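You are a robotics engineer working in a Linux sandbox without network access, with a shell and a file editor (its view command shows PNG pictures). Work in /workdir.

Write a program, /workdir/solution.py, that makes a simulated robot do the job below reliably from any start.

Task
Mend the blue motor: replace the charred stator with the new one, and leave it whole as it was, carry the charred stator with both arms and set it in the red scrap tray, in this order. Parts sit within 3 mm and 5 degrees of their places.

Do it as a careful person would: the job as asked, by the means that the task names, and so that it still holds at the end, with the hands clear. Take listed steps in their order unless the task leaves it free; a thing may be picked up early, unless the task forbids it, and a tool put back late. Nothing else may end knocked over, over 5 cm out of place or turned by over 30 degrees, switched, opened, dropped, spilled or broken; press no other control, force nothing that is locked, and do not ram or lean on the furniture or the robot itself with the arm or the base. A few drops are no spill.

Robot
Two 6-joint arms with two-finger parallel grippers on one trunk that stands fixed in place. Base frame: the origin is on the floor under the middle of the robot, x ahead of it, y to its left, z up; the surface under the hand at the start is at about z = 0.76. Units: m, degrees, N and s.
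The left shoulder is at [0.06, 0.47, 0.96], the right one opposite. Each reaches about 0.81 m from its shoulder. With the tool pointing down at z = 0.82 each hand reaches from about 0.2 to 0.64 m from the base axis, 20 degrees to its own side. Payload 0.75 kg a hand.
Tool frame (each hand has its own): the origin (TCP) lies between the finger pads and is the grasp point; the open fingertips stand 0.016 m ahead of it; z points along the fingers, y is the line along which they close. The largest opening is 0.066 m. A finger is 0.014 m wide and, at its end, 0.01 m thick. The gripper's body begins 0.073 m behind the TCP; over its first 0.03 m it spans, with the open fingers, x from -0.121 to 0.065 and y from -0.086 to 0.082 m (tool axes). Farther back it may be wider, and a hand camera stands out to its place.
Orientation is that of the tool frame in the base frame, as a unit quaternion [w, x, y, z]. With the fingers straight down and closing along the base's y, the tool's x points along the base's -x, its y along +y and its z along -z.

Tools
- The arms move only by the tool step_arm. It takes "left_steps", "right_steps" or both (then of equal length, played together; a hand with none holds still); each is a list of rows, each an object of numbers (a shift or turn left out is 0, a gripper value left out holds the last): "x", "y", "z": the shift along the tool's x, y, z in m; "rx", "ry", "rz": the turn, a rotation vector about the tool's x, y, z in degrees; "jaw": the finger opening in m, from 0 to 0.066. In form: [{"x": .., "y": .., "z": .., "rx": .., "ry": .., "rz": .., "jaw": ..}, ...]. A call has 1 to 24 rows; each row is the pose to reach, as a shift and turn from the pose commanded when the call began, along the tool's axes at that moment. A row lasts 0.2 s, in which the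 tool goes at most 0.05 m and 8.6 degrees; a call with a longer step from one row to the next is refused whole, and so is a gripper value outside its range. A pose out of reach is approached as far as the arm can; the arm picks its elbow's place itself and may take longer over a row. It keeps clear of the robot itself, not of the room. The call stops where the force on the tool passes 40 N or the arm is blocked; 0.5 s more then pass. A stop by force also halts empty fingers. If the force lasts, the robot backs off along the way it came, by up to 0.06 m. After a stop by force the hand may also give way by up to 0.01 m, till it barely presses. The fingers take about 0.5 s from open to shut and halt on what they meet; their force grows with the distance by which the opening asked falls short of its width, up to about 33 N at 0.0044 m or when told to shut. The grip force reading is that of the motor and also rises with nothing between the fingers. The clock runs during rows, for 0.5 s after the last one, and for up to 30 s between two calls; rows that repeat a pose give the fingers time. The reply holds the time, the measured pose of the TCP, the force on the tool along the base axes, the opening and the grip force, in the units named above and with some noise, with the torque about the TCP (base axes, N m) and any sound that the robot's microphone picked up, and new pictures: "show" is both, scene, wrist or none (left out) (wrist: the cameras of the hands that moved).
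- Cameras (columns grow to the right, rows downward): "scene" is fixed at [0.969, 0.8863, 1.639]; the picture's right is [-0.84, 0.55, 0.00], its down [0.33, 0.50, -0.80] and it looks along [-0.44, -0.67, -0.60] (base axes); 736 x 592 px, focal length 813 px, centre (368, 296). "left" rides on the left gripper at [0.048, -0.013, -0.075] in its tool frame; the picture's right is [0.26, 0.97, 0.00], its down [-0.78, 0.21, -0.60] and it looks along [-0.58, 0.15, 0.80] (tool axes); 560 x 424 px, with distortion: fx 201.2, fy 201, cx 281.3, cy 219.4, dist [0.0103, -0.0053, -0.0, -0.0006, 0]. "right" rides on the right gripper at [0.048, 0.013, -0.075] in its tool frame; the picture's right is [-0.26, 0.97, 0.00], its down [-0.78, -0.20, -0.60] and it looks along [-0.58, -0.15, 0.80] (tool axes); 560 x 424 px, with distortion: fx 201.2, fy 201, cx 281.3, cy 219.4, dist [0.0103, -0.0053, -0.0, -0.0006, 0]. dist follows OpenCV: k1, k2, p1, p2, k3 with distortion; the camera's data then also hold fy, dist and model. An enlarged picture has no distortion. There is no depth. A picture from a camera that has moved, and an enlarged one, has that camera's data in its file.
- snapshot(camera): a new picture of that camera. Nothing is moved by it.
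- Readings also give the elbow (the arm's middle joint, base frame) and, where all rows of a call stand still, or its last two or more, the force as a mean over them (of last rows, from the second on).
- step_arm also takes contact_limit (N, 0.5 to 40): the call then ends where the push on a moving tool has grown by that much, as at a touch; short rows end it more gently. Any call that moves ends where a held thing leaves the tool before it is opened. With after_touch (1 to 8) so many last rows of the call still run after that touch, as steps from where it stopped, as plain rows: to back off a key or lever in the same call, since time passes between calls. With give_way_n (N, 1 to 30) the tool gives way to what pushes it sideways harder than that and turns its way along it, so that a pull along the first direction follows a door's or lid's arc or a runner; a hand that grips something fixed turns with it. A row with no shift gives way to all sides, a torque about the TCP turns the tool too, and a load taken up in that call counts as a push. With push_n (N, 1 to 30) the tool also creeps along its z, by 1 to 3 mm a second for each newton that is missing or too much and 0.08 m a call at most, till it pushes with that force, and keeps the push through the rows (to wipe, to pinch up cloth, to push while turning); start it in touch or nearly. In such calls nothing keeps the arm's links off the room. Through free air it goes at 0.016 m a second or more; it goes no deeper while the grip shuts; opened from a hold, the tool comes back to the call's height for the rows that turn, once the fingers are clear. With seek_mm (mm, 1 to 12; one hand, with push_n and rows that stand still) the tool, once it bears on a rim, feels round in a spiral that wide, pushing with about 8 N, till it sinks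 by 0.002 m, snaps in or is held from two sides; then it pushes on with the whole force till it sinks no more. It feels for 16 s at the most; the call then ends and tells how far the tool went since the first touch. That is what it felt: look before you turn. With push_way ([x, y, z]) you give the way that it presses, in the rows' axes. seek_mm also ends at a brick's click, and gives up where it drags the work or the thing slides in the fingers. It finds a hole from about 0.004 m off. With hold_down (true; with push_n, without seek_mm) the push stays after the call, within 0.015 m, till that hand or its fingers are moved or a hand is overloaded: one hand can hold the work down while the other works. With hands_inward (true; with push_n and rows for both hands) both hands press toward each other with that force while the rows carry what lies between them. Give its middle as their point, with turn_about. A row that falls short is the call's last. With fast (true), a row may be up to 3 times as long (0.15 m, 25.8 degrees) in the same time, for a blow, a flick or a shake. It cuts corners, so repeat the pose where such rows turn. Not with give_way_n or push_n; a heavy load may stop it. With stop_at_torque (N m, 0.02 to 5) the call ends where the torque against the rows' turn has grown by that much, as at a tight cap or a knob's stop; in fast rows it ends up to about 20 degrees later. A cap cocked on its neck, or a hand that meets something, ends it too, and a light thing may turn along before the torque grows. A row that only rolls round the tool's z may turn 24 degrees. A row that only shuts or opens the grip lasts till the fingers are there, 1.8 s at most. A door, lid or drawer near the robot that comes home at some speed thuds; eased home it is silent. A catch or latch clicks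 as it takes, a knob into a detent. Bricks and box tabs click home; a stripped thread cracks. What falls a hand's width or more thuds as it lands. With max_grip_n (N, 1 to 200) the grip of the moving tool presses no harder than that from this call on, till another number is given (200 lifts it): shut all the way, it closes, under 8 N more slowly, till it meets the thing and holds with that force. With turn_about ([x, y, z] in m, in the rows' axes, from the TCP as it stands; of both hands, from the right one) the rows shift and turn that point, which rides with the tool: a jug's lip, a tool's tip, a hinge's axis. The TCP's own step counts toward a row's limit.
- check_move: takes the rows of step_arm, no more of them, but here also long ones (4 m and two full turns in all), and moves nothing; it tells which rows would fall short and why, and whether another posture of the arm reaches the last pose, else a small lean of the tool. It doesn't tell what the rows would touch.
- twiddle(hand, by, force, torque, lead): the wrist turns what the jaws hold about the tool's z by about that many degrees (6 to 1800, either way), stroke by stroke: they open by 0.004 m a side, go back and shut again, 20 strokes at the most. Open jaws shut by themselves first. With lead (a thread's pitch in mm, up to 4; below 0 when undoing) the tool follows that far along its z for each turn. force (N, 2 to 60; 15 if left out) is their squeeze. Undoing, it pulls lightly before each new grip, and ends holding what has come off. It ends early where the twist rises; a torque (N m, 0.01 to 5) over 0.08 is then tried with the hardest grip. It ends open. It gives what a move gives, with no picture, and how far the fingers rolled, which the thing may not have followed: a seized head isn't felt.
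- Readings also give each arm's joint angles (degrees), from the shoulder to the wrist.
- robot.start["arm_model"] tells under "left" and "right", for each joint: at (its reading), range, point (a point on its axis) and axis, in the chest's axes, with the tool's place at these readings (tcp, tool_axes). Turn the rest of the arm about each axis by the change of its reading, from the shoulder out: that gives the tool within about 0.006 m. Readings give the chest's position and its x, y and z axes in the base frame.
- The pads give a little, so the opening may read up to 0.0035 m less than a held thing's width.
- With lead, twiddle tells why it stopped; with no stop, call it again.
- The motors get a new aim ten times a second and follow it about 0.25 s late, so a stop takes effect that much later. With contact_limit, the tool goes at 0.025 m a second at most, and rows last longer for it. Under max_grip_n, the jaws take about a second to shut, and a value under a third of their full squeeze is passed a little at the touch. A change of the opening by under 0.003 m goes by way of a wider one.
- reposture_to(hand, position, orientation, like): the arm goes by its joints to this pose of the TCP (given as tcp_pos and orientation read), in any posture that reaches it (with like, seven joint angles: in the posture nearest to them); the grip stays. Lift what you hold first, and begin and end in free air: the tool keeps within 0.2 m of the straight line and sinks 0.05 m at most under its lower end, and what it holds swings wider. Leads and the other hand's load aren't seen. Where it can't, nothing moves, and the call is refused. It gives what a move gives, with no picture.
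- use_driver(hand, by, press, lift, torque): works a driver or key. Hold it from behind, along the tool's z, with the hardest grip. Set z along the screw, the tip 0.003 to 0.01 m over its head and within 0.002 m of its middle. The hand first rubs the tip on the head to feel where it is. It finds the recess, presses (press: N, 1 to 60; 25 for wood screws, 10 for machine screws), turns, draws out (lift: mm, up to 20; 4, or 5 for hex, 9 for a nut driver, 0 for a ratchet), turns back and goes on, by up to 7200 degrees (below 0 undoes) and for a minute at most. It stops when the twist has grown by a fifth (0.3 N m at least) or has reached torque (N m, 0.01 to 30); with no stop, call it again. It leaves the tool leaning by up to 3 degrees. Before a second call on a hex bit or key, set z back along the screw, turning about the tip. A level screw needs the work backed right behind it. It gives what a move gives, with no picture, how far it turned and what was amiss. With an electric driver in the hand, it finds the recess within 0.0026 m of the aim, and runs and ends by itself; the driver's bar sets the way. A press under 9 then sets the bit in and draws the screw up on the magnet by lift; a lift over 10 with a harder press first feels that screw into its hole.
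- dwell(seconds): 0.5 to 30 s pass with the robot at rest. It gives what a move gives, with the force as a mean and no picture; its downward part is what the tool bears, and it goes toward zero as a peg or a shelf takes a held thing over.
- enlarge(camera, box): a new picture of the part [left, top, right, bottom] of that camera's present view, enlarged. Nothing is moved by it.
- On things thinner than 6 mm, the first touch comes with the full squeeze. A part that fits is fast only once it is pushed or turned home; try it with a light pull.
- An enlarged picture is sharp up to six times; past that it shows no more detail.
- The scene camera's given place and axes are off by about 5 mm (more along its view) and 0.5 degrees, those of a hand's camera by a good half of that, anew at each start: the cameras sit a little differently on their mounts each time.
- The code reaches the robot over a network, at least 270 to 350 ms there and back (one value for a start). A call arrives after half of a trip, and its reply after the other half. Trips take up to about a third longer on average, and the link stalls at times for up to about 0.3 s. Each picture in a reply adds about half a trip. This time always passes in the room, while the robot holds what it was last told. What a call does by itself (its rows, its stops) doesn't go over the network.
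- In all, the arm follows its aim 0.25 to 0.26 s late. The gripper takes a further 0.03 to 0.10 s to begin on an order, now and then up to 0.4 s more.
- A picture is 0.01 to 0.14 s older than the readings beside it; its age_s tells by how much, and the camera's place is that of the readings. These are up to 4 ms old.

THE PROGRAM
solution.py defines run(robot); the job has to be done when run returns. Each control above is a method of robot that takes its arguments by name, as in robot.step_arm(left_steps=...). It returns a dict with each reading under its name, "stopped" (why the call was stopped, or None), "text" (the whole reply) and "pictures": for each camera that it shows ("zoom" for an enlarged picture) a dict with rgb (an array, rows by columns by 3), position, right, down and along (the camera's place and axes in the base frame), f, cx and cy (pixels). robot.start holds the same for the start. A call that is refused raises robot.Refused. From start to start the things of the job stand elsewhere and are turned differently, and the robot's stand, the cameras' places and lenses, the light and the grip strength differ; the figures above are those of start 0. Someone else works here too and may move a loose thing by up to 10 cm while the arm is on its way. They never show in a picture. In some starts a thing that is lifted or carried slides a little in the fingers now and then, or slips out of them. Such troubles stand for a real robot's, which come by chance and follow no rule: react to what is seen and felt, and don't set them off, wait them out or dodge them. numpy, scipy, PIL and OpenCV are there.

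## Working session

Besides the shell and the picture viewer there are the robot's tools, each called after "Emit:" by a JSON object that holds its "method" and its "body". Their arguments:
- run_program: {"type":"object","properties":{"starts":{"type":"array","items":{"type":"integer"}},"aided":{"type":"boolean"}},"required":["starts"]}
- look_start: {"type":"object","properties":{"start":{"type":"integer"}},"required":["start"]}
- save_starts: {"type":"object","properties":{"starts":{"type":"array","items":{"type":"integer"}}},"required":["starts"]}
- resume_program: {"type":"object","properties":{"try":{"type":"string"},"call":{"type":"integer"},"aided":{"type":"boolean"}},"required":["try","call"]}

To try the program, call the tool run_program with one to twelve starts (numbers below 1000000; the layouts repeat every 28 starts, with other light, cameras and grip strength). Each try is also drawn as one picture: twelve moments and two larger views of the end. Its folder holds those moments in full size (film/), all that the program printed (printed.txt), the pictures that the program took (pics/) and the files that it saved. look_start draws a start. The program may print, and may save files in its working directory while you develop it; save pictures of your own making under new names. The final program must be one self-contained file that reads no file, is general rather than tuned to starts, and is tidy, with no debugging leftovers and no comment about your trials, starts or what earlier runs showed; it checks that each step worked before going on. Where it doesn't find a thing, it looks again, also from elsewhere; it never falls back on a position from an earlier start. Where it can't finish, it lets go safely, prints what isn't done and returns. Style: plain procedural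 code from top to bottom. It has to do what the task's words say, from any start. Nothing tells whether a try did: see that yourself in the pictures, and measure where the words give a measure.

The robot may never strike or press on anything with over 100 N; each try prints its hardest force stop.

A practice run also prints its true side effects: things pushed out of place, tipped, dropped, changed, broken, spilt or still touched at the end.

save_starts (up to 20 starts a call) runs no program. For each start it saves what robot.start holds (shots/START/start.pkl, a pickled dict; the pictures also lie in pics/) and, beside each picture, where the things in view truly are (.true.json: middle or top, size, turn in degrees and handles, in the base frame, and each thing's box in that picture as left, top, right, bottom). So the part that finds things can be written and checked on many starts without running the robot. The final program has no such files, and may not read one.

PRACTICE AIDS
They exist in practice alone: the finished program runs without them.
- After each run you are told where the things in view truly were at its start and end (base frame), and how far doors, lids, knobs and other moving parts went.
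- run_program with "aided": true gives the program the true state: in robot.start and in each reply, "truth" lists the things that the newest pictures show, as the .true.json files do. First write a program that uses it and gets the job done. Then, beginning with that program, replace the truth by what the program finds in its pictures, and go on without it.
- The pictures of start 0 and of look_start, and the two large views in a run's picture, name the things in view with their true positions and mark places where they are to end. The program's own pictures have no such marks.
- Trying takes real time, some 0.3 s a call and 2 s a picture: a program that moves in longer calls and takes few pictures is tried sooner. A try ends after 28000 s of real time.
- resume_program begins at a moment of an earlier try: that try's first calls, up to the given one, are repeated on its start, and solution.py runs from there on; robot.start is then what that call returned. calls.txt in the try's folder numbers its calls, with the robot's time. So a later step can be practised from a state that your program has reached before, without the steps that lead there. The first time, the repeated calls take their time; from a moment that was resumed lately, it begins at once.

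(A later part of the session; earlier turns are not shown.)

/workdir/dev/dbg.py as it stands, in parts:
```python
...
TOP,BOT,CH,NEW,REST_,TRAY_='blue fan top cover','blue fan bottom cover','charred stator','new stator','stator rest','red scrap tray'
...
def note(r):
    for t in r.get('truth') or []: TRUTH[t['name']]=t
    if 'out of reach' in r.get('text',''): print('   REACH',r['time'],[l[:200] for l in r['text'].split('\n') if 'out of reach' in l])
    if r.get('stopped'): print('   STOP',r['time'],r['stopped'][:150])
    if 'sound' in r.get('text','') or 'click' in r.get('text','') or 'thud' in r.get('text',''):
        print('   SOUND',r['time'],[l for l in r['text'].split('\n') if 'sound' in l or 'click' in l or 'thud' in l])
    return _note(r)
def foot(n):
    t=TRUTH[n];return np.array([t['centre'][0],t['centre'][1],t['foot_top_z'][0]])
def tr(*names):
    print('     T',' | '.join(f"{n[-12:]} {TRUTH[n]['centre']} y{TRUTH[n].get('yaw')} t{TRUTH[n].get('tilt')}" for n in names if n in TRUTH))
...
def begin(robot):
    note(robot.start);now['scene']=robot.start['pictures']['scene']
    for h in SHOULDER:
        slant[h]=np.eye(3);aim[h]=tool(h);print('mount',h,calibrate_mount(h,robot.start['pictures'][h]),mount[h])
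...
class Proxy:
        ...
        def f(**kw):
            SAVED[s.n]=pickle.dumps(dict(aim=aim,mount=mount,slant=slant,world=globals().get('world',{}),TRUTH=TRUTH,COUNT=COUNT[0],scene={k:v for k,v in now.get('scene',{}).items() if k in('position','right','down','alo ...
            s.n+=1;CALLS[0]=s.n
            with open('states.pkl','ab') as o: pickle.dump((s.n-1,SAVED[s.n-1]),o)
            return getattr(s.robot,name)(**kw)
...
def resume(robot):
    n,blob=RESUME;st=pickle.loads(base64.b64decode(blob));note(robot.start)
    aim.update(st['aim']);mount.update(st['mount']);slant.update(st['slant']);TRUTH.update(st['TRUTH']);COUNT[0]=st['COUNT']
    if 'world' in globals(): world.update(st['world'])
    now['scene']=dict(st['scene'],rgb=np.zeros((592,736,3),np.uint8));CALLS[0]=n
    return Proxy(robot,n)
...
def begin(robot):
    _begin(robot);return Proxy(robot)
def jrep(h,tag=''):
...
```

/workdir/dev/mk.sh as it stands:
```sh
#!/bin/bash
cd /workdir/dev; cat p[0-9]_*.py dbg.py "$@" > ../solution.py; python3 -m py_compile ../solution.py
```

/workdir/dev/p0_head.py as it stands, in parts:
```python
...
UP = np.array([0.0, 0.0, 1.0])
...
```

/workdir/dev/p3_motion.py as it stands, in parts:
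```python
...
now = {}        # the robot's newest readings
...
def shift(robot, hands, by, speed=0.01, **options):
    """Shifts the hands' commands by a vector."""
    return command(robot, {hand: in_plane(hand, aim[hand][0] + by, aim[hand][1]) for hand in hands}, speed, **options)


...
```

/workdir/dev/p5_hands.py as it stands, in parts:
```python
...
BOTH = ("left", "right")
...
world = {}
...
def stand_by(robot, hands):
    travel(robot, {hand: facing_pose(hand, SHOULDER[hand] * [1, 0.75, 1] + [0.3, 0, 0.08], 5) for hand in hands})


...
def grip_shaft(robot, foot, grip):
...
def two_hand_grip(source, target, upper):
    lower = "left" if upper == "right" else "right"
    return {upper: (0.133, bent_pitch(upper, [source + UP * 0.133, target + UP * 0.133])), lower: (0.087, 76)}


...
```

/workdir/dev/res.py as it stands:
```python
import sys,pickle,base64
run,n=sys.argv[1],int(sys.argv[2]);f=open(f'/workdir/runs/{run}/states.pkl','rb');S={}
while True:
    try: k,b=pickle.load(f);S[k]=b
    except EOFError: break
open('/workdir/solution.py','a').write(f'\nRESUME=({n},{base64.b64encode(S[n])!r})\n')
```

Emit:
{"method": "resume_program", "body": {"try": "021_start8", "call": 39, "aided": true}}

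```text
start 8: the program ran to its end; ended at 150 s after 30 calls; force stops 1, the hardest at 40 N; side effects: mf new is still touched; picture: runs/022_start8/film.png
truly, at the start (base frame, m): blue fan bottom cover middle [0.558, -0.193, 0.778], turned -92.0 degrees; new stator middle [0.571, -0.003, 0.853], turned -91.0 degrees; blue fan top cover middle [0.558, -0.193, 0.818], turned -92.0 degrees; charred stator middle [0.558, -0.193, 0.837], turned -92.0 degrees; scrap top [0.581, 0.195, 0.764], turned -82.0 degrees; stator rest middle [0.571, -0.003, 0.775], turned -91.0 degrees; red scrap tray middle [0.581, 0.195, 0.777], turned -82.0 degrees
truly, at the end (base frame, m): blue fan bottom cover middle [0.558, -0.193, 0.778], turned -92.0 degrees; new stator middle [0.506, 0.001, 0.851], turned -93.0 degrees; blue fan top cover middle [0.558, -0.193, 0.818], turned -92.0 degrees; charred stator middle [0.558, -0.193, 0.837], turned -92.0 degrees; scrap top [0.581, 0.195, 0.764], turned -82.0 degrees; stator rest middle [0.436, 0.008, 0.775], turned -96.0 degrees; red scrap tray middle [0.581, 0.195, 0.777], turned -82.0 degrees; wire brush middle [0.735, 0.12, 0.78], turned 87.0 degrees; paint brush middle [0.8, 0.08, 0.768], turned 98.0 degrees; tare key middle [0.754, -0.192, 0.781], slid to -0.0 (shut 0.0, open 0.002); fan canopy middle [0.885, -0.117, 0.785], turned 90.0 degrees; wire scale middle [0.844, -0.225, 0.777], turned 70.0 degrees
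truly, parts that move: tare key slides from 0 (shut) to 2 (open) mm: -0 at the start, -0 to -0 on the way, -0 at the end; turn counter turns from 0 (shut) to 360 (open) degrees: 0 at the start, 0 to 0 on the way, 0 at the end
g=[ 0.3  1.7 -0.1  1.5] tau=[0.5 8.4 7.8 4.4] F=[-16.3  14.9 -11.9] |F|=25 lag=[ 0 -4 25]
[0.   0.   0.01] r r=0.727 z=0.9215 q=[ 41.8  49.6  67.5 -12.4] qlag=[0.1 1.7 0.3 0.4] tau=[0.1 3.4 2.1 0.8] F=[-0.3  0.1 -4.9] |F|=5 lag=[ 2  0 25]
     T new stator [0.615, 0.006, 0.898] y-92.0 t4
== out call 63 t=136.7
   STOP 138.6 stopped in row 5 (left hand): the force on the tool passed its limit at 40 N (the readings are from after the stop); the commanded pose is now the mea
in l r=0.725 z=0.9375 q=[-41.6  53.9  39.4  38.6] qlag=[ 0.   0.1 -0.2  0.1] tau=[0.1 2.8 3.8 2.5] F=[-11.7  10.6  -3.7] |F|=16 lag=[0 0 0]
in r r=0.716 z=0.8960 q=[ 42.2  49.7  70.8 -12.8] qlag=[ 0.   0.1 -0.1  0.2] tau=[0.4 1.8 2.2 0.6] F=[-5.4 -4.1 -2.4] |F|=7 lag=[0 0 0]
     T new stator [0.603, 0.001, 0.872] y-91.0 t6
in l r=0.712 z=0.9098 q=[-42.9  51.7  48.1  34.1] qlag=[-0.2  2.9 -1.1  0.2] tau=[-0.4  3.5 -2.4 -3. ] F=[ 21.  -20.6  -6.8] |F|=30 lag=[ 0  2 28]
in r r=0.700 z=0.8685 q=[ 43.2  49.6  75.6 -15.3] qlag=[-0.   2.6 -0.7  0.4] tau=[0.3 6.9 1.  1.1] F=[ 12.7  12.9 -12.2] |F|=22 lag=[ 0  2 27]
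     T new stator [0.582, -0.001, 0.844] y-91.0 t6
in l r=0.697 z=0.9127 q=[-44.1  47.4  55.8  30.7] qlag=[-0.2  2.7 -1.   0.3] tau=[-0.6  3.3 -2.1 -2.3] F=[ 16.3 -17.3  -6.2] |F|=25 lag=[ 1  2 25]
in r r=0.685 z=0.8710 q=[ 44.2  46.8  80.6 -17.4] qlag=[-0.2  2.2 -0.6  0.8] tau=[0.9 6.9 1.3 1.3] F=[  9.8  11.8 -11.8] |F|=19 lag=[ 0  2 25]
     T new stator [0.563, -0.001, 0.847] y-91.0 t6
in l r=0.683 z=0.9147 q=[-45.1  43.7  62.3  27.9] qlag=[-0.1  2.4 -0.9  0.4] tau=[-0.3  5.1 -0.5 -1.4] F=[ 13.5 -14.5  -8.7] |F|=22 lag=[ 0  2 23]
in r r=0.673 z=0.8732 q=[ 45.4  44.7  84.8 -19.7] qlag=[-0.2  2.3 -0.9  0.8] tau=[0.3 6.7 1.3 1.4] F=[  9.6  10.8 -11.6] |F|=19 lag=[-1  1 23]
     T new stator [0.545, 0.0, 0.849] y-92.0 t5
in l r=0.668 z=0.9154 q=[-46.4  40.5  68.   25.6] qlag=[-0.2  2.3 -0.8  0.7] tau=[-0.3  4.7 -0.8 -1.4] F=[ 12.3 -13.5  -8.4] |F|=20 lag=[ 1  1 22]
in r r=0.659 z=0.8740 q=[ 46.7  42.5  89.2 -21.9] qlag=[-0.1  2.2 -0.8  0.8] tau=[0.6 6.7 1.3 1.3] F=[  8.5  10.2 -11.9] |F|=18 lag=[-1  1 22]
     T new stator [0.525, 0.0, 0.85] y-92.0 t4
in l r=0.654 z=0.9171 q=[-47.8  37.4  73.6  22.7] qlag=[-0.3  2.  -0.3  0. ] tau=[-0.1  4.5 -0.8 -1.1] F=[ 11.5 -12.8  -7.9] |F|=19 lag=[ 2  1 20]
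in r r=0.645 z=0.8758 q=[ 48.   40.4  93.1 -23.8] qlag=[-0.1  2.  -0.8  0.9] tau=[0.9 7.  1.6 1.5] F=[  7.2  10.4 -12.5] |F|=18 lag=[-1  1 20]
     T new stator [0.506, 0.001, 0.851] y-93.0 t4
```

```bash
cd /workdir; cat runs/022_start8/printed.txt | cut -c1-200 | head -76 | sed 's/\[0.024 0.    0.   \]/out/; s/\[-0.   -0.   -0.03\]/dn/; s/\[0.   0.   0.02\]/up/; s/\[0.   0.   0.01\]/u2/' | grep -v '^up'
```

```text
out l r=0.643 z=0.9784 q=[-48.2  29.7  77.2  22.1] qlag=[-0.1 -0.   1.2  0.3] tau=[0.2 3.5 4.8 2.2] F=[-6.7  8.5 -5.9] |F|=12 lag=[ 5 -3 10]
out r r=0.641 z=0.9361 q=[ 48.9  33.8  95.9 -25.4] qlag=[0.1 0.2 0.7 1. ] tau=[-0.1  1.2  2.7  0.6] F=[-5.6 -7.  -1.9] |F|=9 lag=[ 4  2 10]
     T new stator [0.496, 0.005, 0.913] y-93.0 t2
dn l r=0.647 z=0.9520 q=[-48.   32.1  78.6  17.9] qlag=[ 0.1  0.5 -0.1  0.8] tau=[-0.2  2.   1.6  0.7] F=[-0.8  0.6 -2.9] |F|=3 lag=[ 0 -1  6]
dn r r=0.643 z=0.9095 q=[ 48.7  37.5  95.5 -29.2] qlag=[-0.1  0.2  0.1  1.1] tau=[-1.1  0.6  1.1  0.5] F=[-0.2 -3.1 -0.3] |F|=3 lag=[-1  3  7]
     T new stator [0.5, 0.004, 0.886] y-94.0 t2
     T new stator [0.496, 0.005, 0.886] y-93.0 t3
u2 l r=0.645 z=0.9547 q=[-48.1  32.   77.   21.6] qlag=[ 0.   2.3  1.  -0.2] tau=[0.1 5.7 3.2 0.7] F=[ 1.9 -1.9 -9.5] |F|=10 lag=[ 2 -2 33]
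u2 r r=0.641 z=0.9125 q=[ 48.9  36.1  95.5 -25.6] qlag=[0.1 2.5 0.3 0.8] tau=[0.6 8.1 3.8 2. ] F=[  3.1   5.1 -13.6] |F|=15 lag=[ 3  2 34]
     T new stator [0.496, 0.004, 0.889] y-93.0 t4
out l r=0.660 z=0.9777 q=[-46.7  33.3  71.1  24.8] qlag=[-0.1  0.2  0.9  0.6] tau=[0.  2.9 4.6 2.2] F=[-8.4  9.3 -5. ] |F|=13 lag=[ 4 -1 10]
out r r=0.656 z=0.9351 q=[ 47.2  36.1  91.7 -23.6] qlag=[-0.1  0.1  1.2  0.5] tau=[0.1 1.7 3.1 0.7] F=[-6.7 -7.3 -2.5] |F|=10 lag=[ 4  3 11]
     T new stator [0.519, 0.003, 0.912] y-93.0 t2
dn l r=0.662 z=0.9513 q=[-46.6  35.1  73.3  20.4] qlag=[-0.   0.3  0.2  0.9] tau=[-0.4  1.5  0.8  0.4] F=[ 0.2 -1.2 -2. ] |F|=2 lag=[ 2 -1  7]
dn r r=0.658 z=0.9085 q=[ 47.2  39.7  91.3 -27.2] qlag=[-0.1  0.1  0.5  0.8] tau=[-0.1  0.9  1.6  0.6] F=[-2.7 -3.1 -0.5] |F|=4 lag=[1 3 8]
     T new stator [0.522, 0.004, 0.885] y-93.0 t2
     T new stator [0.518, 0.006, 0.885] y-93.0 t3
u2 l r=0.660 z=0.9556 q=[-46.5  35.1  71.3  24.6] qlag=[0.1 2.  1.1 0.4] tau=[0.1 6.8 4.8 1.6] F=[ -1.    1.3 -10.7] |F|=11 lag=[ 3 -3 33]
u2 r r=0.657 z=0.9137 q=[ 47.5  38.4  91.1 -23.8] qlag=[0.2 2.4 0.6 0.3] tau=[-0.5  6.2  3.6  1.5] F=[  1.5   0.4 -10.1] |F|=10 lag=[ 4  1 33]
     T new stator [0.518, 0.005, 0.89] y-93.0 t4
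out l r=0.677 z=0.9774 q=[-45.   37.   64.4  27.8] qlag=[0.1 0.2 0.6 0.8] tau=[-0.1  3.6  4.9  2.4] F=[-9.2  9.3 -5.9] |F|=14 lag=[ 3 -3 11]
out r r=0.674 z=0.9351 q=[ 45.8  39.   86.1 -21.3] qlag=[0.  0.4 0.6 0.4] tau=[-0.   1.5  3.1  0.7] F=[-7.2 -7.8 -2.2] |F|=11 lag=[ 2  2 11]
     T new stator [0.544, 0.005, 0.911] y-93.0 t2
dn l r=0.680 z=0.9517 q=[-45.   38.9  66.4  23.5] qlag=[ 0.1  0.6 -0.5  1.2] tau=[0.3 1.6 1.1 0.5] F=[ 0.4  0.5 -2.1] |F|=2 lag=[ 0 -1  6]
dn r r=0.676 z=0.9093 q=[ 45.6  42.2  85.9 -24.4] qlag=[-0.2  0.2  0.1  1. ] tau=[-0.4  0.9  1.8  0.6] F=[-3.4 -4.7 -0.6] |F|=6 lag=[0 2 7]
     T new stator [0.547, 0.004, 0.886] y-93.0 t2
     T new stator [0.542, 0.006, 0.884] y-93.0 t4
u2 l r=0.677 z=0.9560 q=[-45.   38.8  64.5  27.7] qlag=[0.1 2.  0.7 0.7] tau=[0.6 6.3 4.5 1.5] F=[-0.9  2.2 -9.7] |F|=10 lag=[ 2 -4 32]
u2 r r=0.674 z=0.9140 q=[ 45.9  40.9  85.8 -21. ] qlag=[0.1 2.3 0.3 0.7] tau=[0.7 6.2 3.3 1.4] F=[ 1.2  2.8 -9.8] |F|=10 lag=[ 3  1 32]
     T new stator [0.543, 0.005, 0.89] y-93.0 t4
out l r=0.695 z=0.9767 q=[-43.7  41.3  57.   30.9] qlag=[0.  0.3 0.8 0.6] tau=[0.6 4.3 5.5 2.8] F=[-10.5  11.5  -6.8] |F|=17 lag=[ 2 -2 11]
out r r=0.691 z=0.9344 q=[ 44.3  41.7  80.7 -18.2] qlag=[-0.1  0.3  0.7  0.9] tau=[-0.3  1.4  3.   0.7] F=[-7.7 -8.6 -1.9] |F|=12 lag=[ 2  2 12]
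     T new stator [0.568, 0.004, 0.911] y-93.0 t2
dn l r=0.697 z=0.9512 q=[-43.6  42.9  59.1  26.8] qlag=[ 0.1  0.6 -0.6  1.2] tau=[-0.1  2.1  1.5  0.7] F=[-0.3  0.3 -2.7] |F|=3 lag=[ 0 -1  7]
dn r r=0.692 z=0.9087 q=[ 44.1  44.8  80.6 -21.3] qlag=[-0.3  0.1  0.3  1.3] tau=[-0.4  0.5  1.6  0.6] F=[-3.8 -4.8  0.1] |F|=6 lag=[0 3 8]
     T new stator [0.57, 0.003, 0.885] y-93.0 t2
     T new stator [0.567, 0.006, 0.886] y-92.0 t4
u2 l r=0.695 z=0.9597 q=[-43.5  42.9  56.6  31.1] qlag=[0.2 1.9 0.4 0.8] tau=[0.8 7.  5.9 2.4] F=[ -5.7   6.8 -10.5] |F|=14 lag=[ 1 -3 28]
u2 r r=0.692 z=0.9175 q=[ 44.4  43.5  80.2 -18.3] qlag=[0.  2.1 0.2 0.8] tau=[-0.2  5.4  2.9  1.3] F=[ 1.9  1.6 -8.2] |F|=9 lag=[ 2  1 29]
     T new stator [0.568, 0.005, 0.894] y-92.0 t4
out l r=0.712 z=0.9770 q=[-42.2  46.5  47.3  35.5] qlag=[0.2 0.4 0.4 1. ] tau=[0.1 4.8 5.5 3. ] F=[-11.7  11.2  -7.4] |F|=18 lag=[ 2 -3 11]
out r r=0.708 z=0.9347 q=[ 43.   44.7  74.6 -14.8] qlag=[-0.   0.2  0.6  1.3] tau=[-0.5  1.8  3.5  1. ] F=[-9.2 -9.8 -2.2] |F|=14 lag=[ 2  2 12]
     T new stator [0.592, 0.004, 0.911] y-93.0 t3
dn l r=0.714 z=0.9512 q=[-42.1  47.6  50.2  31.2] qlag=[ 0.3  0.7 -0.8  1.7] tau=[0.  2.4 1.6 0.7] F=[ 0.   0.2 -3. ] |F|=3 lag=[ 0 -2  7]
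dn r r=0.710 z=0.9088 q=[ 42.9  47.9  74.4 -18.5] qlag=[-0.1  0.2  0.1  1.1] tau=[0.1 0.8 1.1 0.5] F=[-2.1 -1.9 -0.6] |F|=3 lag=[0 2 7]
     T new stator [0.594, 0.004, 0.885] y-92.0 t2
     T new stator [0.591, 0.007, 0.884] y-92.0 t4
u2 l r=0.712 z=0.9563 q=[-42.2  47.8  48.   35. ] qlag=[0.2 1.7 1.1 0.5] tau=[0.4 6.8 5.1 2. ] F=[-4.3  4.7 -9.9] |F|=12 lag=[ 1 -4 32]
u2 r r=0.709 z=0.9143 q=[ 43.1  46.8  74.1 -15.5] qlag=[0.1 2.3 0.1 0.6] tau=[0.4 6.3 2.6 1.2] F=[ 4.8  5.3 -9.8] |F|=12 lag=[ 2  1 32]
     T new stator [0.591, 0.006, 0.89] y-92.0 t4
out l r=0.731 z=0.9755 q=[-40.8  53.7  33.8  41.9] qlag=[ 0.3  0.8 -0.1  1.3] tau=[-0.4  5.3  5.6  3.5] F=[-14.8  12.4  -7.9] |F|=21 lag=[ 0 -3 13]
out r r=0.727 z=0.9332 q=[ 41.7  48.4  67.9 -12.1] qlag=[-0.   0.5  0.7  0.7] tau=[-0.2  1.   3.   0.8] F=[-10.7 -10.2  -1.1] |F|=15 lag=[ 2  2 13]
     T new stator [0.616, 0.004, 0.909] y-92.0 t3
dn l r=0.733 z=0.9422 q=[-41.   54.5  38.8  35.9] qlag=[ 0.1  1.6 -1.   1. ] tau=[-0.3 -0.2 -2.1 -1.7] F=[ 11.2 -10.1   0.3] |F|=15 lag=[ 0 -1 16]
dn r r=0.726 z=0.9000 q=[ 41.5  51.7  67.9 -14.8] qlag=[-0.2  0.7  0.3  1.4] tau=[-0.4  3.7  2.6  1.1] F=[-0.8 -1.5 -4.8] |F|=5 lag=[ 0  4 16]
     T new stator [0.617, 0.002, 0.876] y-92.0 t3
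     T new stator [0.615, 0.006, 0.888] y-92.0 t4
u2 l r=0.731 z=0.9635 q=[-40.8  54.6  33.8  42.1] qlag=[ 0.3  1.7 -0.1  1.5] tau=[0.5 8.4 7.8 4.4] F=[-16.3  14.9 -11.9] |F|=25 lag=[ 0 -4 25]
u2 r r=0.727 z=0.9215 q=[ 41.8  49.6  67.5 -12.4] qlag=[0.1 1.7 0.3 0.4] tau=[0.1 3.4 2.1 0.8] F=[-0.3  0.1 -4.9] |F|=5 lag=[ 2  0 25]
     T new stator [0.615, 0.006, 0.898] y-92.0 t4
== out call 63 t=136.7
   STOP 138.6 stopped in row 5 (left hand): the force on the tool passed its limit at 40 N (the readings are from after the stop); the commanded pose is now the mea
in l r=0.725 z=0.9375 q=[-41.6  53.9  39.4  38.6] qlag=[ 0.   0.1 -0.2  0.1] tau=[0.1 2.8 3.8 2.5] F=[-11.7  10.6  -3.7] |F|=16 lag=[0 0 0]
in r r=0.716 z=0.8960 q=[ 42.2  49.7  70.8 -12.8] qlag=[ 0.   0.1 -0.1  0.2] tau=[0.4 1.8 2.2 0.6] F=[-5.4 -4.1 -2.4] |F|=7 lag=[0 0 0]
```

```bash
cd /workdir; ls runs; for r in 016 017 018; do echo "--- $r"; cat runs/${r}_*/printed.txt | cut -c1-190 | head -50; done
```

```text
003_start9
004_start9
005_start10
006_start7
007_start10
008_start10
009_start10
010_start10
011_start11
011_start16
011_start22
011_start27
011_start7
011_start8
012_start7
013_start7
014_start7
015_start7
016_start7
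017_start7
018_start0
019_start7
020_start7
021_start8
022_start8
--- 016
mount left 0.993421052631579 [ 0.0004 -0.      0.0004]
mount right 1.0 [-0.0007  0.0014 -0.0001]
[-50.   0.   0.]
pre l t=7.0 p=[0.4898 0.0627 0.9439] a=[-49.8   0.1   0.5] F=[-6.0, 4.3, -0.6] o=0.066 g=0 lag=[ 1 -1 -2] w=[0.7, 12.8, -1.2]
   V 1 t=7.0 left 0.70 0.82 [0.5269 0.0296 0.7782] lean [0.9 1.2]
pre r t=9.0 p=[ 0.4867 -0.0116  0.8885] a=[-74.9   0.1  -0.1] F=[-4.7, -5.2, 2.6] o=0.0656 g=0 lag=[ 1  3 -1] w=[0.1, -32.2, -0.2]
   V 2 t=9.0 right 0.85 0.62 [0.5176 0.0408 0.7821] lean [-0.8  0.1]
   V 3 t=11.4 left 0.73 0.80 [0.5267 0.0334 0.7791] lean [0.2 0.3]
   V 4 t=13.7 right 0.74 0.61 [0.5176 0.0401 0.7817] lean [-0.   0.4]
at l t=16.0 p=[0.5263 0.0345 0.9091] a=[-50.1  -1.2  -0.8] F=[-6.2, 5.9, 0.5] o=0.066 g=0 lag=[ 3  0 -3] w=[-0.3, 12.3, 2.6]
   V 5 t=16.0 left 0.67 0.46 [0.5302 0.0323 0.7797] lean [-0.2  0.1]
at l t=17.8 p=[0.5286 0.032  0.9073] a=[-49.8  -1.2  -1.2] F=[-6.8, 5.0, 1.0] o=0.066 g=0 lag=[ 4  1 -2] w=[0.0, 12.5, 2.5]
[0.5296 0.0325 0.9076]
at r t=20.5 p=[0.5151 0.041  0.873 ] a=[-74.8  -0.1   0.3] F=[-6.6, -6.6, 2.8] o=0.0656 g=0 lag=[ 3  1 -1] w=[0.3, -25.2, -0.9]
   V 6 t=20.5 right 0.61 0.65 [0.5181 0.0409 0.7815] lean [ 0.2 -0.4]
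at r t=22.4 p=[0.5185 0.0409 0.8739] a=[-74.8  -0.3  -0.1] F=[-5.5, -6.3, 3.4] o=0.0656 g=0 lag=[ 3  0 -1] w=[-0.3, -24.8, -0.4]
[0.5184 0.0403 0.8735]
   V 7 t=23.6 both 
shut l t=25.9 p=[0.5312 0.0322 0.908 ] a=[-50.1  -1.2  -1.3] F=[-4.6, 3.3, 2.0] o=0.0149 g=20 lag=[ 1  1 -3] w=[-0.5, 12.4, 3.1]
shut r t=25.9 p=[0.5188 0.0409 0.8718] a=[-74.7  -0.3  -0.1] F=[-6.1, -7.4, 2.3] o=0.0144 g=20 lag=[3 0 1] w=[-0.5, -24.7, -0.3]
up l t=27.5 p=[0.5308 0.033  0.908 ] a=[-49.   -1.2  -1.7] F=[-1.1, 0.2, -4.2] o=0.0149 g=20 lag=[1 0 9] w=[-0.3, 14.1, 3.3]
up r t=27.5 p=[0.5189 0.0418 0.872 ] a=[-74.3  -0.1  -0.5] F=[-0.4, 0.8, -3.7] o=0.0143 g=20 lag=[ 3 -1 13] w=[0.0, -24.0, -1.1]
     T new stator [0.526, 0.033, 0.853] y-87.0 t1 | stator rest [0.526, 0.032, 0.775] y-88.0 t0
up l t=29.3 p=[0.5298 0.0335 0.9083] a=[-48.   -1.1  -2.1] F=[3.6, -4.1, -8.4] o=0.0149 g=19 lag=[ 2 -1 21] w=[0.1, 15.8, 3.3]
up r t=29.3 p=[0.5173 0.0421 0.8722] a=[-73.2  -0.   -0.2] F=[7.9, 10.0, -10.2] o=0.0143 g=20 lag=[ 4 -1 25] w=[0.3, -22.5, -1.1]
     T new stator [0.525, 0.033, 0.854] y-87.0 t1 | stator rest [0.524, 0.032, 0.775] y-88.0 t0
up l t=30.9 p=[0.5275 0.0339 0.909 ] a=[-46.7  -1.   -2.4] F=[3.4, -4.6, -12.3] o=0.0149 g=20 lag=[ 5 -1 32] w=[0.4, 17.8, 3.4]
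up r t=30.9 p=[0.5146 0.0427 0.8725] a=[-72.3  -0.    0.6] F=[11.0, 14.0, -14.5] o=0.0143 g=20 lag=[ 7 -2 36] w=[0.5, -21.2, -0.6]
     T new stator [0.522, 0.034, 0.854] y-87.0 t2 | stator rest [0.52, 0.033, 0.775] y-88.0 t0
up l t=32.6 p=[0.5269 0.0344 0.9173] a=[-46.3  -0.9  -2.7] F=[3.4, -2.5, -11.4] o=0.0149 g=20 lag=[ 5 -2 36] w=[0.5, 19.5, 3.4]
up r t=32.6 p=[0.5136 0.0432 0.881 ] a=[-71.9  -0.    0.6] F=[9.9, 12.5, -14.7] o=0.0143 g=20 lag=[ 8 -2 40] w=[0.6, -19.9, -0.6]
     T new stator [0.521, 0.035, 0.863] y-87.0 t2 | stator rest [0.518, 0.033, 0.775] y-88.0 t0
up l t=34.2 p=[0.527  0.0341 0.9308] a=[-46.4  -1.   -2.6] F=[2.5, -2.9, -12.0] o=0.0149 g=20 lag=[ 5 -1 34] w=[0.4, 21.2, 3.5]
up r t=34.2 p=[0.5142 0.0431 0.8945] a=[-71.9   0.1   0.5] F=[6.8, 9.3, -13.7] o=0.0143 g=20 lag=[ 7 -2 38] w=[0.8, -18.2, -0.8]
     T new stator [0.521, 0.034, 0.876] y-87.0 t2 | stator rest [0.518, 0.033, 0.775] y-88.0 t0
   V 8 t=34.2 lifted 
   V 9 t=34.2 left 
   V 10 t=34.2 right 
     T new stator [0.521, 0.034, 0.877] y-87.0 t2 | stator rest [0.518, 0.033, 0.775] y-88.0 t0
--- 017
mount left 0.993421052631579 [ 0.0004 -0.      0.0004]
mount right 1.0 [-0.0007  0.0014 -0.0001]
   V 1 t=5.8 tray 
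tray l t=10.8 p=[0.4277 0.2641 0.7898] a=[ 0.3 -0.3 64.6] F=[0.7, 0.0, 3.0] o=0.0026 g=20 lag=[-1  3 -3] w=[-0.5, 48.0, -64.1]
   V 2 t=10.8 tray 
tray l t=13.6 p=[0.4264 0.2845 0.79  ] a=[ 0.1 -0.  69.3] F=[6.0, -6.1, 4.1] o=0.0026 g=20 lag=[ 0 13 -3] w=[-0.1, 46.5, -69.3]
     T d scrap tray [0.519, 0.271, 0.777] y-99.0 t0
tray l t=15.9 p=[0.4267 0.3135 0.7897] a=[ 0.   0.  73.2] F=[5.8, -5.9, 5.8] o=0.0026 g=20 lag=[ 0 14 -2] w=[0.0, 44.9, -73.3]
   V 3 t=15.9 tray 
     T d scrap tray [0.519, 0.3, 0.777] y-99.0 t0
== drag rest call 12 t=20.1
   V 4 t=26.0 left 0.79 0.91 [0.5253 0.0312 0.779 ] lean [1.2 1.4]
   V 5 t=28.3 left 0.63 0.85 [0.5303 0.0332 0.7797] lean [-0.5 -0.2]
drag l t=34.8 p=[0.5541 0.0108 0.8699] a=[-44.8  -0.8  -0.9] F=[-12.4, 10.3, 2.6] o=0.0144 g=20 lag=[ 4  2 -2] w=[0.4, 22.0, 1.4]
     T new stator [0.549, 0.012, 0.854] y-87.0 t3 | stator rest [0.546, 0.015, 0.775] y-88.0 t0
drag l t=37.4 p=[ 0.5803 -0.0104  0.8699] a=[-44.8  -0.6  -0.8] F=[-14.0, 11.9, 2.7] o=0.0144 g=20 lag=[ 4  3 -2] w=[0.8, 29.5, 1.0]
     T new stator [0.575, -0.009, 0.854] y-87.0 t3 | stator rest [0.572, -0.006, 0.775] y-87.0 t0
   V 6 t=39.6 dragged 
     T new stator [0.572, -0.006, 0.853] y-87.0 t0 | stator rest [0.572, -0.006, 0.775] y-87.0 t0
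== carry call 23 t=39.6
   V 7 t=45.2 left 0.68 0.56 [ 0.5734 -0.0059  0.7793] lean [ 1.2 -0.1]
   V 8 t=45.2 right 0.73 0.59 [0.565  0.0022 0.7822] lean [-0.8  0.2]
   V 9 t=48.9 left 0.71 0.66 [ 0.5732 -0.0042  0.7792] lean [ 0.3 -0.4]
   V 10 t=53.8 right 0.66 0.61 [0.5643 0.0022 0.7826] lean [0.3 0. ]
shut l t=58.1 p=[ 0.5731 -0.0077  0.9051] a=[-49.7  -1.3   0. ] F=[-1.6, 1.2, 1.8] o=0.0147 g=20 lag=[1 1 0] w=[0.0, 25.8, 1.3]
shut r t=58.1 p=[ 0.5699 -0.0021  0.8716] a=[-74.9  -0.1   0.4] F=[-1.5, -2.8, -0.8] o=0.0142 g=20 lag=[-4  7  4] w=[0.1, -24.3, -0.2]
== shut call 36 t=58.1
up l t=62.4 p=[ 0.5678 -0.0047  0.9192] a=[-44.8  -1.3  -1.5] F=[1.7, -2.2, -15.6] o=0.0146 g=20 lag=[ 6 -2 51] w=[0.4, 35.8, 2.7]
up r t=62.4 p=[0.5634 0.0009 0.885 ] a=[-70.8  -0.2   0.3] F=[13.3, 12.7, -17.4] o=0.0142 g=20 lag=[ 3  4 55] w=[-0.1, -16.8, 0.0]
     T new stator [0.569, -0.009, 0.867] y-83.0 t2 | stator rest [0.569, -0.009, 0.775] y-87.0 t0
   STOP 63.8 stopped in row 3 (left hand): the force on the tool passed its limit at 40 N (the readings are from after the stop) (hand on the other arm); the comma
over l t=63.8 p=[ 0.563  -0.0032  0.9143] a=[-44.7  -1.3  -1.7] F=[-11.2, 10.5, -1.8] o=0.0147 g=19 lag=[0 0 0] w=[0.2, 34.2, 2.9]
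over r t=63.8 p=[0.5588 0.0016 0.88  ] a=[-69.8   0.    0.6] F=[-2.8, -2.6, -0.4] o=0.0142 g=20 lag=[0 0 0] w=[0.9, -16.5, -0.7]
   V 11 t=63.8 rest 
     T new stator [0.564, -0.008, 0.862] y-83.0 t2 | stator rest [0.569, -0.009, 0.775] y-87.0 t0
dn l t=66.1 p=[ 0.5674 -0.0043  0.9139] a=[-45.8  -1.1  -2.4] F=[-2.9, 4.0, 6.0] o=0.0147 g=20 lag=[ -4   1 -13] w=[0.4, 32.8, 3.5]
dn r t=66.1 p=[0.5625 0.0007 0.8796] a=[-70.8   0.1   1.2] F=[-7.7, -6.8, 7.2] o=0.0142 g=20 lag=[ -4   1 -13] w=[0.9, -17.8, -0.2]
     T new stator [0.567, -0.009, 0.862] y-84.0 t3
dn l t=67.8 p=[ 0.5729 -0.0036  0.9127] a=[-47.6  -1.3  -3.2] F=[2.0, -1.1, 10.3] o=0.0148 g=20 lag=[-10   0 -24] w=[0.2, 30.2, 4.5]
dn r t=67.8 p=[0.567  0.0013 0.8786] a=[-72.3   0.1   1.3] F=[-7.3, -7.5, 12.3] o=0.0149 g=20 lag=[ -8   0 -25] w=[0.5, -19.4, 0.4]
     T new stator [0.57, -0.009, 0.861] y-84.0 t5
dn l t=69.5 p=[ 0.5784 -0.0036  0.911 ] a=[-48.8  -1.4  -3.4] F=[-0.6, 3.5, 13.3] o=0.0153 g=20 lag=[-15   0 -36] w=[0.2, 28.5, 4.7]
dn r t=69.5 p=[0.5711 0.0015 0.8761] a=[-73.8  -0.1   1.6] F=[-4.9, -5.5, 15.1] o=0.0154 g=20 lag=[-12   0 -35] w=[0.4, -21.3, 0.7]
     T new stator [0.573, -0.009, 0.861] y-83.0 t8
dn l t=71.2 p=[ 0.5809 -0.0049  0.9037] a=[-49.7  -1.3  -3.6] F=[5.3, -1.8, 15.9] o=0.0158 g=20 lag=[-18   2 -41] w=[0.2, 26.6, 5.0]
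dn r t=71.2 p=[0.5726 0.0012 0.8657] a=[-73.9   0.    1.7] F=[-2.5, -4.7, 16.1] o=0.0156 g=20 lag=[-14   0 -38] w=[0.4, -22.5, 0.8]
     T new stator [0.576, -0.009, 0.86] y-83.0 t9
dn l t=72.8 p=[ 0.581  -0.0055  0.8929] a=[-49.6  -1.5  -3.8] F=[0.3, 2.8, 18.3] o=0.0144 g=20 lag=[-18   2 -44] w=[0.2, 25.1, 5.0]
dn r t=72.8 p=[0.5761 0.0013 0.8592] a=[-74.8  -0.1   1.6] F=[-7.0, -7.5, 19.1] o=0.0148 g=20 lag=[-17   0 -44] w=[0.4, -23.8, 0.8]
     T new stator [0.579, -0.01, 0.854] y-81.0 t4
--- 018
mount left 0.9736842105263158 [ 0.0019  0.0019 -0.0007]
mount right 1.0 [ 0.0012 -0.0006 -0.0008]
[0.3908 0.6402 0.6614] [ 0.8535 -0.5211 -0.    ] -28.855661219716513
side l t=10.5 p=[0.5516 0.1973 0.9355] a=[-90.7  -0.1  41.3] F=[-0.2, 0.0, 3.2] o=0.015 g=0 lag=[ 0  1 -4] w=[0.3, -58.8, -41.5]
side l t=12.6 p=[0.5515 0.1973 0.9352] a=[-90.7  -0.1  41.3] F=[0.2, 0.4, 2.6] o=0.066 g=0 lag=[ 0  1 -4] w=[0.3, -58.9, -41.5]
top l t=17.9 p=[0.5506 0.1985 0.9301] a=[-90.3  -0.1 -48.5] F=[0.9, -0.9, 0.2] o=0.0146 g=0 lag=[ 0  3 -4] w=[0.1, -59.2, 48.4]
top l t=19.9 p=[0.5503 0.1985 0.9297] a=[-90.3  -0.2 -48.6] F=[-0.4, -0.2, 1.9] o=0.0662 g=0 lag=[ 0  3 -4] w=[0.1, -59.2, 48.6]
```

```bash
cd /workdir; cat > dev/e7.py <<'E'
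def both(tag):
    for h in BOTH: jrep(h,tag)
    tr(NEW,REST_,CH)
def run(robot):
    robot=resume(robot);both('start')
    for k in range(3): shift(robot,BOTH,UP*0.02,0.004);both('up')
    robot.dwell(seconds=3);note(robot.snapshot(camera='scene'));both('wait')
    shift(robot,BOTH,-UP*0.06,0.004);both('down')
    shift(robot,BOTH,np.array([0.025,-0.01,0]),0.003);both('away')
    shift(robot,BOTH,np.array([-0.005,0,0]),0.003);both('relax')
    for k in range(4): shift(robot,BOTH,UP*0.017,0.004);both('up')
    print(now['text'])
E
dev/mk.sh e7.py; python3 dev/res.py 019_start7 85
```

```text
(no output)
```

Emit:
{"method": "resume_program", "body": {"try": "019_start7", "call": 85, "aided": true}}

```text
start 7: the program ran to its end; ended at 184 s after 12 calls; force stops 0; side effects: mf new is still touched; picture: runs/023_start7/film.png
truly, at the start (base frame, m): blue fan bottom cover middle [0.49, -0.181, 0.778], turned -71.0 degrees; new stator middle [0.526, 0.032, 0.853], turned -88.0 degrees; blue fan top cover middle [0.49, -0.181, 0.818], turned -71.0 degrees; charred stator middle [0.49, -0.181, 0.837], turned -71.0 degrees; scrap top [0.52, 0.256, 0.764], turned -95.0 degrees; stator rest middle [0.526, 0.032, 0.775], turned -88.0 degrees; red scrap tray middle [0.52, 0.256, 0.777], turned -95.0 degrees; wire brush middle [0.685, 0.17, 0.78], turned 87.0 degrees
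truly, at the end (base frame, m): blue fan bottom cover middle [0.415, -0.108, 0.778], turned -72.0 degrees; new stator middle [0.57, -0.006, 0.872], turned -82.0 degrees; blue fan rotor ring middle [0.415, -0.108, 0.793], turned -72.0 degrees; blue fan top cover middle [0.484, -0.353, 0.782], turned -104.0 degrees; charred stator middle [0.434, 0.061, 0.832], turned -60.0 degrees; scrap top [0.52, 0.256, 0.764], turned -95.0 degrees; stator rest middle [0.553, 0.003, 0.775], turned -88.0 degrees; tare key middle [0.704, -0.142, 0.781], slid to -0.0 (shut 0.0, open 0.002); paint brush middle [0.75, 0.13, 0.768], turned 98.0 degrees; wire brush middle [0.685, 0.17, 0.78], turned 87.0 degrees; fan canopy middle [0.835, -0.067, 0.785], turned 90.0 degrees; red scrap tray middle [0.52, 0.256, 0.777], turned -95.0 degrees; wire scale middle [0.794, -0.175, 0.777], turned 70.0 degrees; steel scale pan middle [0.86, -0.204, 0.816], turned 90.0 degrees; steel mesh middle [0.92, 0.05, 0.762], turned 90.0 degrees; turn counter middle [0.942, -0.107, 0.827], turned to 0.0 degrees (shut 0.0, open 360.0)
truly, parts that move: tare key slides from 0 (shut) to 2 (open) mm: -0 at the start, -0 to -0 on the way, -0 at the end; turn counter turns from 0 (shut) to 360 (open) degrees: 0 at the start, 0 to 0 on the way, 0 at the end
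] F=[ 0.2 -0.5  0. ] |F|=1 lag=[-3 -1  6]
up r r=0.698 z=0.8790 q=[ 43.4  49.3  78.2 -23.4] qlag=[ 0.6  1.1 -0.8  0.3] tau=[ 1.4  1.2 -0.9 -0.1] F=[ 4.7  7.5 -3. ] |F|=9 lag=[ 3 -5  9]
     T new stator [0.571, -0.001, 0.864] y-83.0 t9 | stator rest [0.552, 0.003, 0.775] y-88.0 t0 | arred stator [0.434, 0.061, 0.832] y-60.0 t0
up l r=0.704 z=0.9236 q=[-42.6  46.   59.5  22.2] qlag=[-0.3  1.7  0.1  0.4] tau=[-0.3  4.3  2.7  0.8] F=[-0.8  0.1 -6.5] |F|=7 lag=[ 4  1 23]
up r r=0.695 z=0.8784 q=[ 43.2  48.4  78.8 -21.2] qlag=[ 0.4  2.3 -0.4  0.6] tau=[-0.1  5.9  0.9  1. ] F=[ 10.4   9.7 -10.6] |F|=18 lag=[ 4 -1 26]
     T new stator [0.572, -0.005, 0.863] y-82.0 t2 | stator rest [0.553, 0.003, 0.775] y-88.0 t0 | arred stator [0.434, 0.061, 0.832] y-60.0 t0
up l r=0.702 z=0.9254 q=[-42.7  45.9  58.4  25. ] qlag=[-0.4  2.5  0.6  0.7] tau=[-0.8  7.4  5.1  1.8] F=[ -2.6   0.7 -10.7] |F|=11 lag=[ 6  1 38]
up r r=0.693 z=0.8805 q=[ 43.2  47.6  79.  -19.4] qlag=[ 0.4  3.4 -0.2  0.5] tau=[0.6 8.4 1.2 1.4] F=[ 14.7  15.2 -14.8] |F|=26 lag=[ 6 -1 41]
     T new stator [0.57, -0.006, 0.865] y-82.0 t1 | stator rest [0.553, 0.003, 0.775] y-88.0 t0 | arred stator [0.434, 0.061, 0.832] y-60.0 t0
up l r=0.703 z=0.9322 q=[-42.7  45.9  56.7  27.6] qlag=[-0.4  3.3  0.8  0.6] tau=[-0.9  9.9  5.3  1.3] F=[  2.7  -4.3 -14.6] |F|=15 lag=[ 7  2 48]
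up r r=0.692 z=0.8874 q=[ 43.2  46.4  79.1 -17.3] qlag=[0.4 4.  0.1 0.5] tau=[0.5 9.5 2.9 1.7] F=[ 10.7  11.1 -15.8] |F|=22 lag=[ 7 -1 51]
     T new stator [0.57, -0.006, 0.871] y-82.0 t2 | stator rest [0.553, 0.003, 0.775] y-88.0 t0 | arred stator [0.434, 0.061, 0.832] y-60.0 t0
time: 184.1
left_tcp_pos: [0.5756, -0.0072, 0.9322]
left_orientation: [0.388, 0.306, 0.853, -0.166]
left_wrist_force: [2.7, -4.3, -14.6]
left_wrist_torque: [-0.32, -0.07, 0.0]
left_opening: 0.0145
left_gripper_force: 19.5
left_joint angles: [42.7, 45.9, 0.0, 56.7, 0.2, 27.6, 3.1]
left_elbow: [0.2517, 0.2977, 1.1267]
right_tcp_pos: [0.5644, 0.0044, 0.8874]
right_orientation: [0.547, -0.302, 0.751, 0.213]
right_wrist_force: [10.7, 11.1, -15.8]
right_wrist_torque: [0.26, -0.17, -0.03]
right_opening: 0.0146
right_gripper_force: 20.3
right_joint angles: [43.2, 46.4, 0.0, 79.1, 0.0, -17.3, -0.6]
right_elbow: [0.2478, -0.2947, 1.1262]
left joints allow a turn about the tool's z of: [180.0, -170.0]
right joints allow a turn about the tool's z of: [170.0, -170.0]
chest position: [0.0001, -0.0, 0.9599]
chest axes: [[1.0, 0.0, -0.0002], [0.0, 1.0, 0.0], [0.0002, 0.0, 1.0]]
```

```bash
cd /workdir; cat runs/023_*/printed.txt | cut -c1-400
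```

```text
start l r=0.684 z=0.9150 q=[-42.9  41.7  70.5  13.3] qlag=[-0.1 -0.3  0.   0.4] tau=[-0.5 -0.6  1.1  0.7] F=[-5.7  4.4  1.6] |F|=7 lag=[ 1  1 -3]
start r r=0.688 z=0.8701 q=[ 44.5  49.   81.4 -26.6] qlag=[-0.1 -0.1  0.3  0.1] tau=[-0.4 -1.3  1.1 -0.2] F=[-6.8 -7.5  3.1] |F|=11 lag=[1 1 1]
     T new stator [0.558, 0.004, 0.853] y-87.0 t0 | stator rest [0.557, 0.004, 0.775] y-87.0 t0 | arred stator [0.433, 0.06, 0.832] y-60.0 t0
up l r=0.683 z=0.9149 q=[-42.9  41.7  69.5  15.8] qlag=[-0.1  1.3  0.2  0.1] tau=[-0.5  3.6  2.5  0.8] F=[-1.7  0.6 -5.6] |F|=6 lag=[ 3  0 18]
up r r=0.687 z=0.8701 q=[ 44.6  48.4  81.3 -24.3] qlag=[ 0.   1.8 -0.3  0.4] tau=[0.6 3.6 0.3 0.5] F=[ 6.3  7.6 -7. ] |F|=12 lag=[ 2  1 21]
     T new stator [0.556, 0.004, 0.853] y-87.0 t0 | stator rest [0.557, 0.003, 0.775] y-87.0 t0 | arred stator [0.434, 0.061, 0.832] y-60.0 t0
up l r=0.681 z=0.9150 q=[-43.1  41.7  68.4  19. ] qlag=[-0.3  2.7  0.5  0.5] tau=[-0.4  7.4  3.8  0.9] F=[  2.7  -3.3 -11.6] |F|=12 lag=[ 6  0 37]
up r r=0.685 z=0.8704 q=[ 44.8  47.6  81.5 -21.9] qlag=[ 0.2  3.4 -0.2  0.5] tau=[0.4 8.5 1.5 1.5] F=[ 12.9  13.8 -15.3] |F|=24 lag=[ 5  0 40]
     T new stator [0.553, 0.004, 0.854] y-87.0 t1 | stator rest [0.553, 0.003, 0.775] y-87.0 t0 | arred stator [0.434, 0.061, 0.832] y-60.0 t0
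up l r=0.679 z=0.9184 q=[-43.2  41.6  67.   22.2] qlag=[-0.4  3.8  0.9  0.7] tau=[-0.2 11.   5.5  1.3] F=[  5.2  -5.3 -17.1] |F|=19 lag=[ 7  0 54]
up r r=0.685 z=0.8735 q=[ 44.9  46.7  81.5 -19.7] qlag=[ 0.3  4.8 -0.1  0.4] tau=[ 0.4 11.1  3.1  2.1] F=[ 13.3  14.2 -19.1] |F|=27 lag=[ 6  0 57]
     T new stator [0.551, 0.004, 0.857] y-87.0 t1 | stator rest [0.551, 0.003, 0.775] y-88.0 t0 | arred stator [0.434, 0.061, 0.832] y-60.0 t0
wait l r=0.679 z=0.9184 q=[-43.2  41.6  67.   22.2] qlag=[-0.4  3.8  0.9  0.7] tau=[-0.2 11.   5.5  1.3] F=[  5.2  -5.3 -17.1] |F|=19 lag=[ 7  0 54]
wait r r=0.685 z=0.8735 q=[ 44.9  46.7  81.5 -19.7] qlag=[ 0.3  4.8 -0.1  0.4] tau=[ 0.4 11.1  3.1  2.1] F=[ 13.3  14.2 -19.1] |F|=27 lag=[ 6  0 57]
     T new stator [0.552, 0.004, 0.859] y-87.0 t1 | stator rest [0.551, 0.003, 0.775] y-88.0 t0 | arred stator [0.434, 0.061, 0.832] y-60.0 t0
down l r=0.688 z=0.9243 q=[-42.7  41.5  69.5  13.6] qlag=[ 0.1 -0.5 -1.   0.7] tau=[ 0.2 -3.4 -1.9 -0.5] F=[-0.6  1.   5.4] |F|=6 lag=[ -3   1 -12]
down r r=0.689 z=0.8794 q=[ 44.3  48.2  81.2 -26.3] qlag=[-0.3 -0.9  0.1  0.4] tau=[-0.3 -4.4 -0.3 -0.8] F=[-9.  -9.4  8.3] |F|=15 lag=[-2  2 -9]
     T new stator [0.56, 0.003, 0.863] y-84.0 t2 | stator rest [0.552, 0.003, 0.775] y-88.0 t0 | arred stator [0.434, 0.061, 0.832] y-60.0 t0
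away l r=0.712 z=0.9233 q=[-41.5  47.   59.4  18.2] qlag=[ 0.5 -0.5 -0.7  0.3] tau=[ 1.1 -2.8  0.2  0.5] F=[-7.8  9.1  4.4] |F|=13 lag=[ -5  -3 -11]
away r r=0.701 z=0.8791 q=[ 43.1  50.2  77.4 -24.9] qlag=[ 0.6 -0.7  0.1 -0.2] tau=[ 0.1 -4.5 -0.3 -1. ] F=[-10.5  -9.5   8. ] |F|=16 lag=[ 4 -5 -8]
     T new stator [0.574, 0.0, 0.864] y-83.0 t13 | stator rest [0.552, 0.003, 0.775] y-88.0 t0 | arred stator [0.434, 0.061, 0.832] y-60.0 t0
relax l r=0.712 z=0.9234 q=[-41.6  46.8  60.   17.5] qlag=[ 0.7  0.2 -1.7  0.4] tau=[ 1.5 -5.5 -5.  -2.1] F=[ 7.9 -4.3  7.5] |F|=12 lag=[ -9  -3 -11]
relax r r=0.701 z=0.8791 q=[ 43.2  50.2  77.6 -25.2] qlag=[ 0.4 -0.1 -1.   0.2] tau=[-0.  -3.5 -3.  -1. ] F=[3.5 3.5 4.5] |F|=7 lag=[ 0 -5 -8]
     T new stator [0.574, -0.001, 0.864] y-83.0 t12 | stator rest [0.552, 0.003, 0.775] y-88.0 t0 | arred stator [0.434, 0.061, 0.832] y-60.0 t0
up l r=0.708 z=0.9234 q=[-42.1  46.2  60.1  19.5] qlag=[ 0.2  0.8 -0.6  0.1] tau=[-0.  -0.3 -0.4 -0.3] F=[ 0.2 -0.5  0. ] |F|=1 lag=[-3 -1  6]
up r r=0.698 z=0.8790 q=[ 43.4  49.3  78.2 -23.4] qlag=[ 0.6  1.1 -0.8  0.3] tau=[ 1.4  1.2 -0.9 -0.1] F=[ 4.7  7.5 -3. ] |F|=9 lag=[ 3 -5  9]
     T new stator [0.571, -0.001, 0.864] y-83.0 t9 | stator rest [0.552, 0.003, 0.775] y-88.0 t0 | arred stator [0.434, 0.061, 0.832] y-60.0 t0
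up l r=0.704 z=0.9236 q=[-42.6  46.   59.5  22.2] qlag=[-0.3  1.7  0.1  0.4] tau=[-0.3  4.3  2.7  0.8] F=[-0.8  0.1 -6.5] |F|=7 lag=[ 4  1 23]
up r r=0.695 z=0.8784 q=[ 43.2  48.4  78.8 -21.2] qlag=[ 0.4  2.3 -0.4  0.6] tau=[-0.1  5.9  0.9  1. ] F=[ 10.4   9.7 -10.6] |F|=18 lag=[ 4 -1 26]
     T new stator [0.572, -0.005, 0.863] y-82.0 t2 | stator rest [0.553, 0.003, 0.775] y-88.0 t0 | arred stator [0.434, 0.061, 0.832] y-60.0 t0
up l r=0.702 z=0.9254 q=[-42.7  45.9  58.4  25. ] qlag=[-0.4  2.5  0.6  0.7] tau=[-0.8  7.4  5.1  1.8] F=[ -2.6   0.7 -10.7] |F|=11 lag=[ 6  1 38]
up r r=0.693 z=0.8805 q=[ 43.2  47.6  79.  -19.4] qlag=[ 0.4  3.4 -0.2  0.5] tau=[0.6 8.4 1.2 1.4] F=[ 14.7  15.2 -14.8] |F|=26 lag=[ 6 -1 41]
     T new stator [0.57, -0.006, 0.865] y-82.0 t1 | stator rest [0.553, 0.003, 0.775] y-88.0 t0 | arred stator [0.434, 0.061, 0.832] y-60.0 t0
up l r=0.703 z=0.9322 q=[-42.7  45.9  56.7  27.6] qlag=[-0.4  3.3  0.8  0.6] tau=[-0.9  9.9  5.3  1.3] F=[  2.7  -4.3 -14.6] |F|=15 lag=[ 7  2 48]
up r r=0.692 z=0.8874 q=[ 43.2  46.4  79.1 -17.3] qlag=[0.4 4.  0.1 0.5] tau=[0.5 9.5 2.9 1.7] F=[ 10.7  11.1 -15.8] |F|=22 lag=[ 7 -1 51]
     T new stator [0.57, -0.006, 0.871] y-82.0 t2 | stator rest [0.553, 0.003, 0.775] y-88.0 t0 | arred stator [0.434, 0.061, 0.832] y-60.0 t0
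time: 184.1
left_tcp_pos: [0.5756, -0.0072, 0.9322]
left_orientation: [0.388, 0.306, 0.853, -0.166]
left_wrist_force: [2.7, -4.3, -14.6]
left_wrist_torque: [-0.32, -0.07, 0.0]
left_opening: 0.0145
left_gripper_force: 19.5
left_joint angles: [42.7, 45.9, 0.0, 56.7, 0.2, 27.6, 3.1]
left_elbow: [0.2517, 0.2977, 1.1267]
right_tcp_pos: [0.5644, 0.0044, 0.8874]
right_orientation: [0.547, -0.302, 0.751, 0.213]
right_wrist_force: [10.7, 11.1, -15.8]
right_wrist_torque: [0.26, -0.17, -0.03]
right_opening: 0.0146
right_gripper_force: 20.3
right_joint angles: [43.2, 46.4, 0.0, 79.1, 0.0, -17.3, -0.6]
right_elbow: [0.2478, -0.2947, 1.1262]
left joints allow a turn about the tool's z of: [180.0, -170.0]
right joints allow a turn about the tool's z of: [170.0, -170.0]
chest position: [0.0001, -0.0, 0.9599]
chest axes: [[1.0, 0.0, -0.0002], [0.0, 1.0, 0.0], [0.0002, 0.0, 1.0]]
```

```bash
cd /workdir; cat > dev/e8.py <<'E'
def both(tag):
    for h in BOTH: jrep(h,tag)
    tr(NEW)
def run(robot):
    robot=begin(robot);stand_by(robot,BOTH);f=foot(NEW);world['held']=NEW
    grip=two_hand_grip(f,f,'left')
    grip_shaft(robot,f,grip);print('GRIP',now['left_gripper_force'],now['right_gripper_force'])
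    shift(robot,BOTH,UP*0.07,0.004);both('UP')
    shift(robot,BOTH,UP*0.0001,0.004);both('U2')
    shift(robot,BOTH,np.array([0.57-f[0],-f[1],0]),0.003);both('OUT')
    shift(robot,BOTH,UP*0.06,0.004);both('U3')
E
dev/mk.sh e8.py
```

```text
(no output)
```

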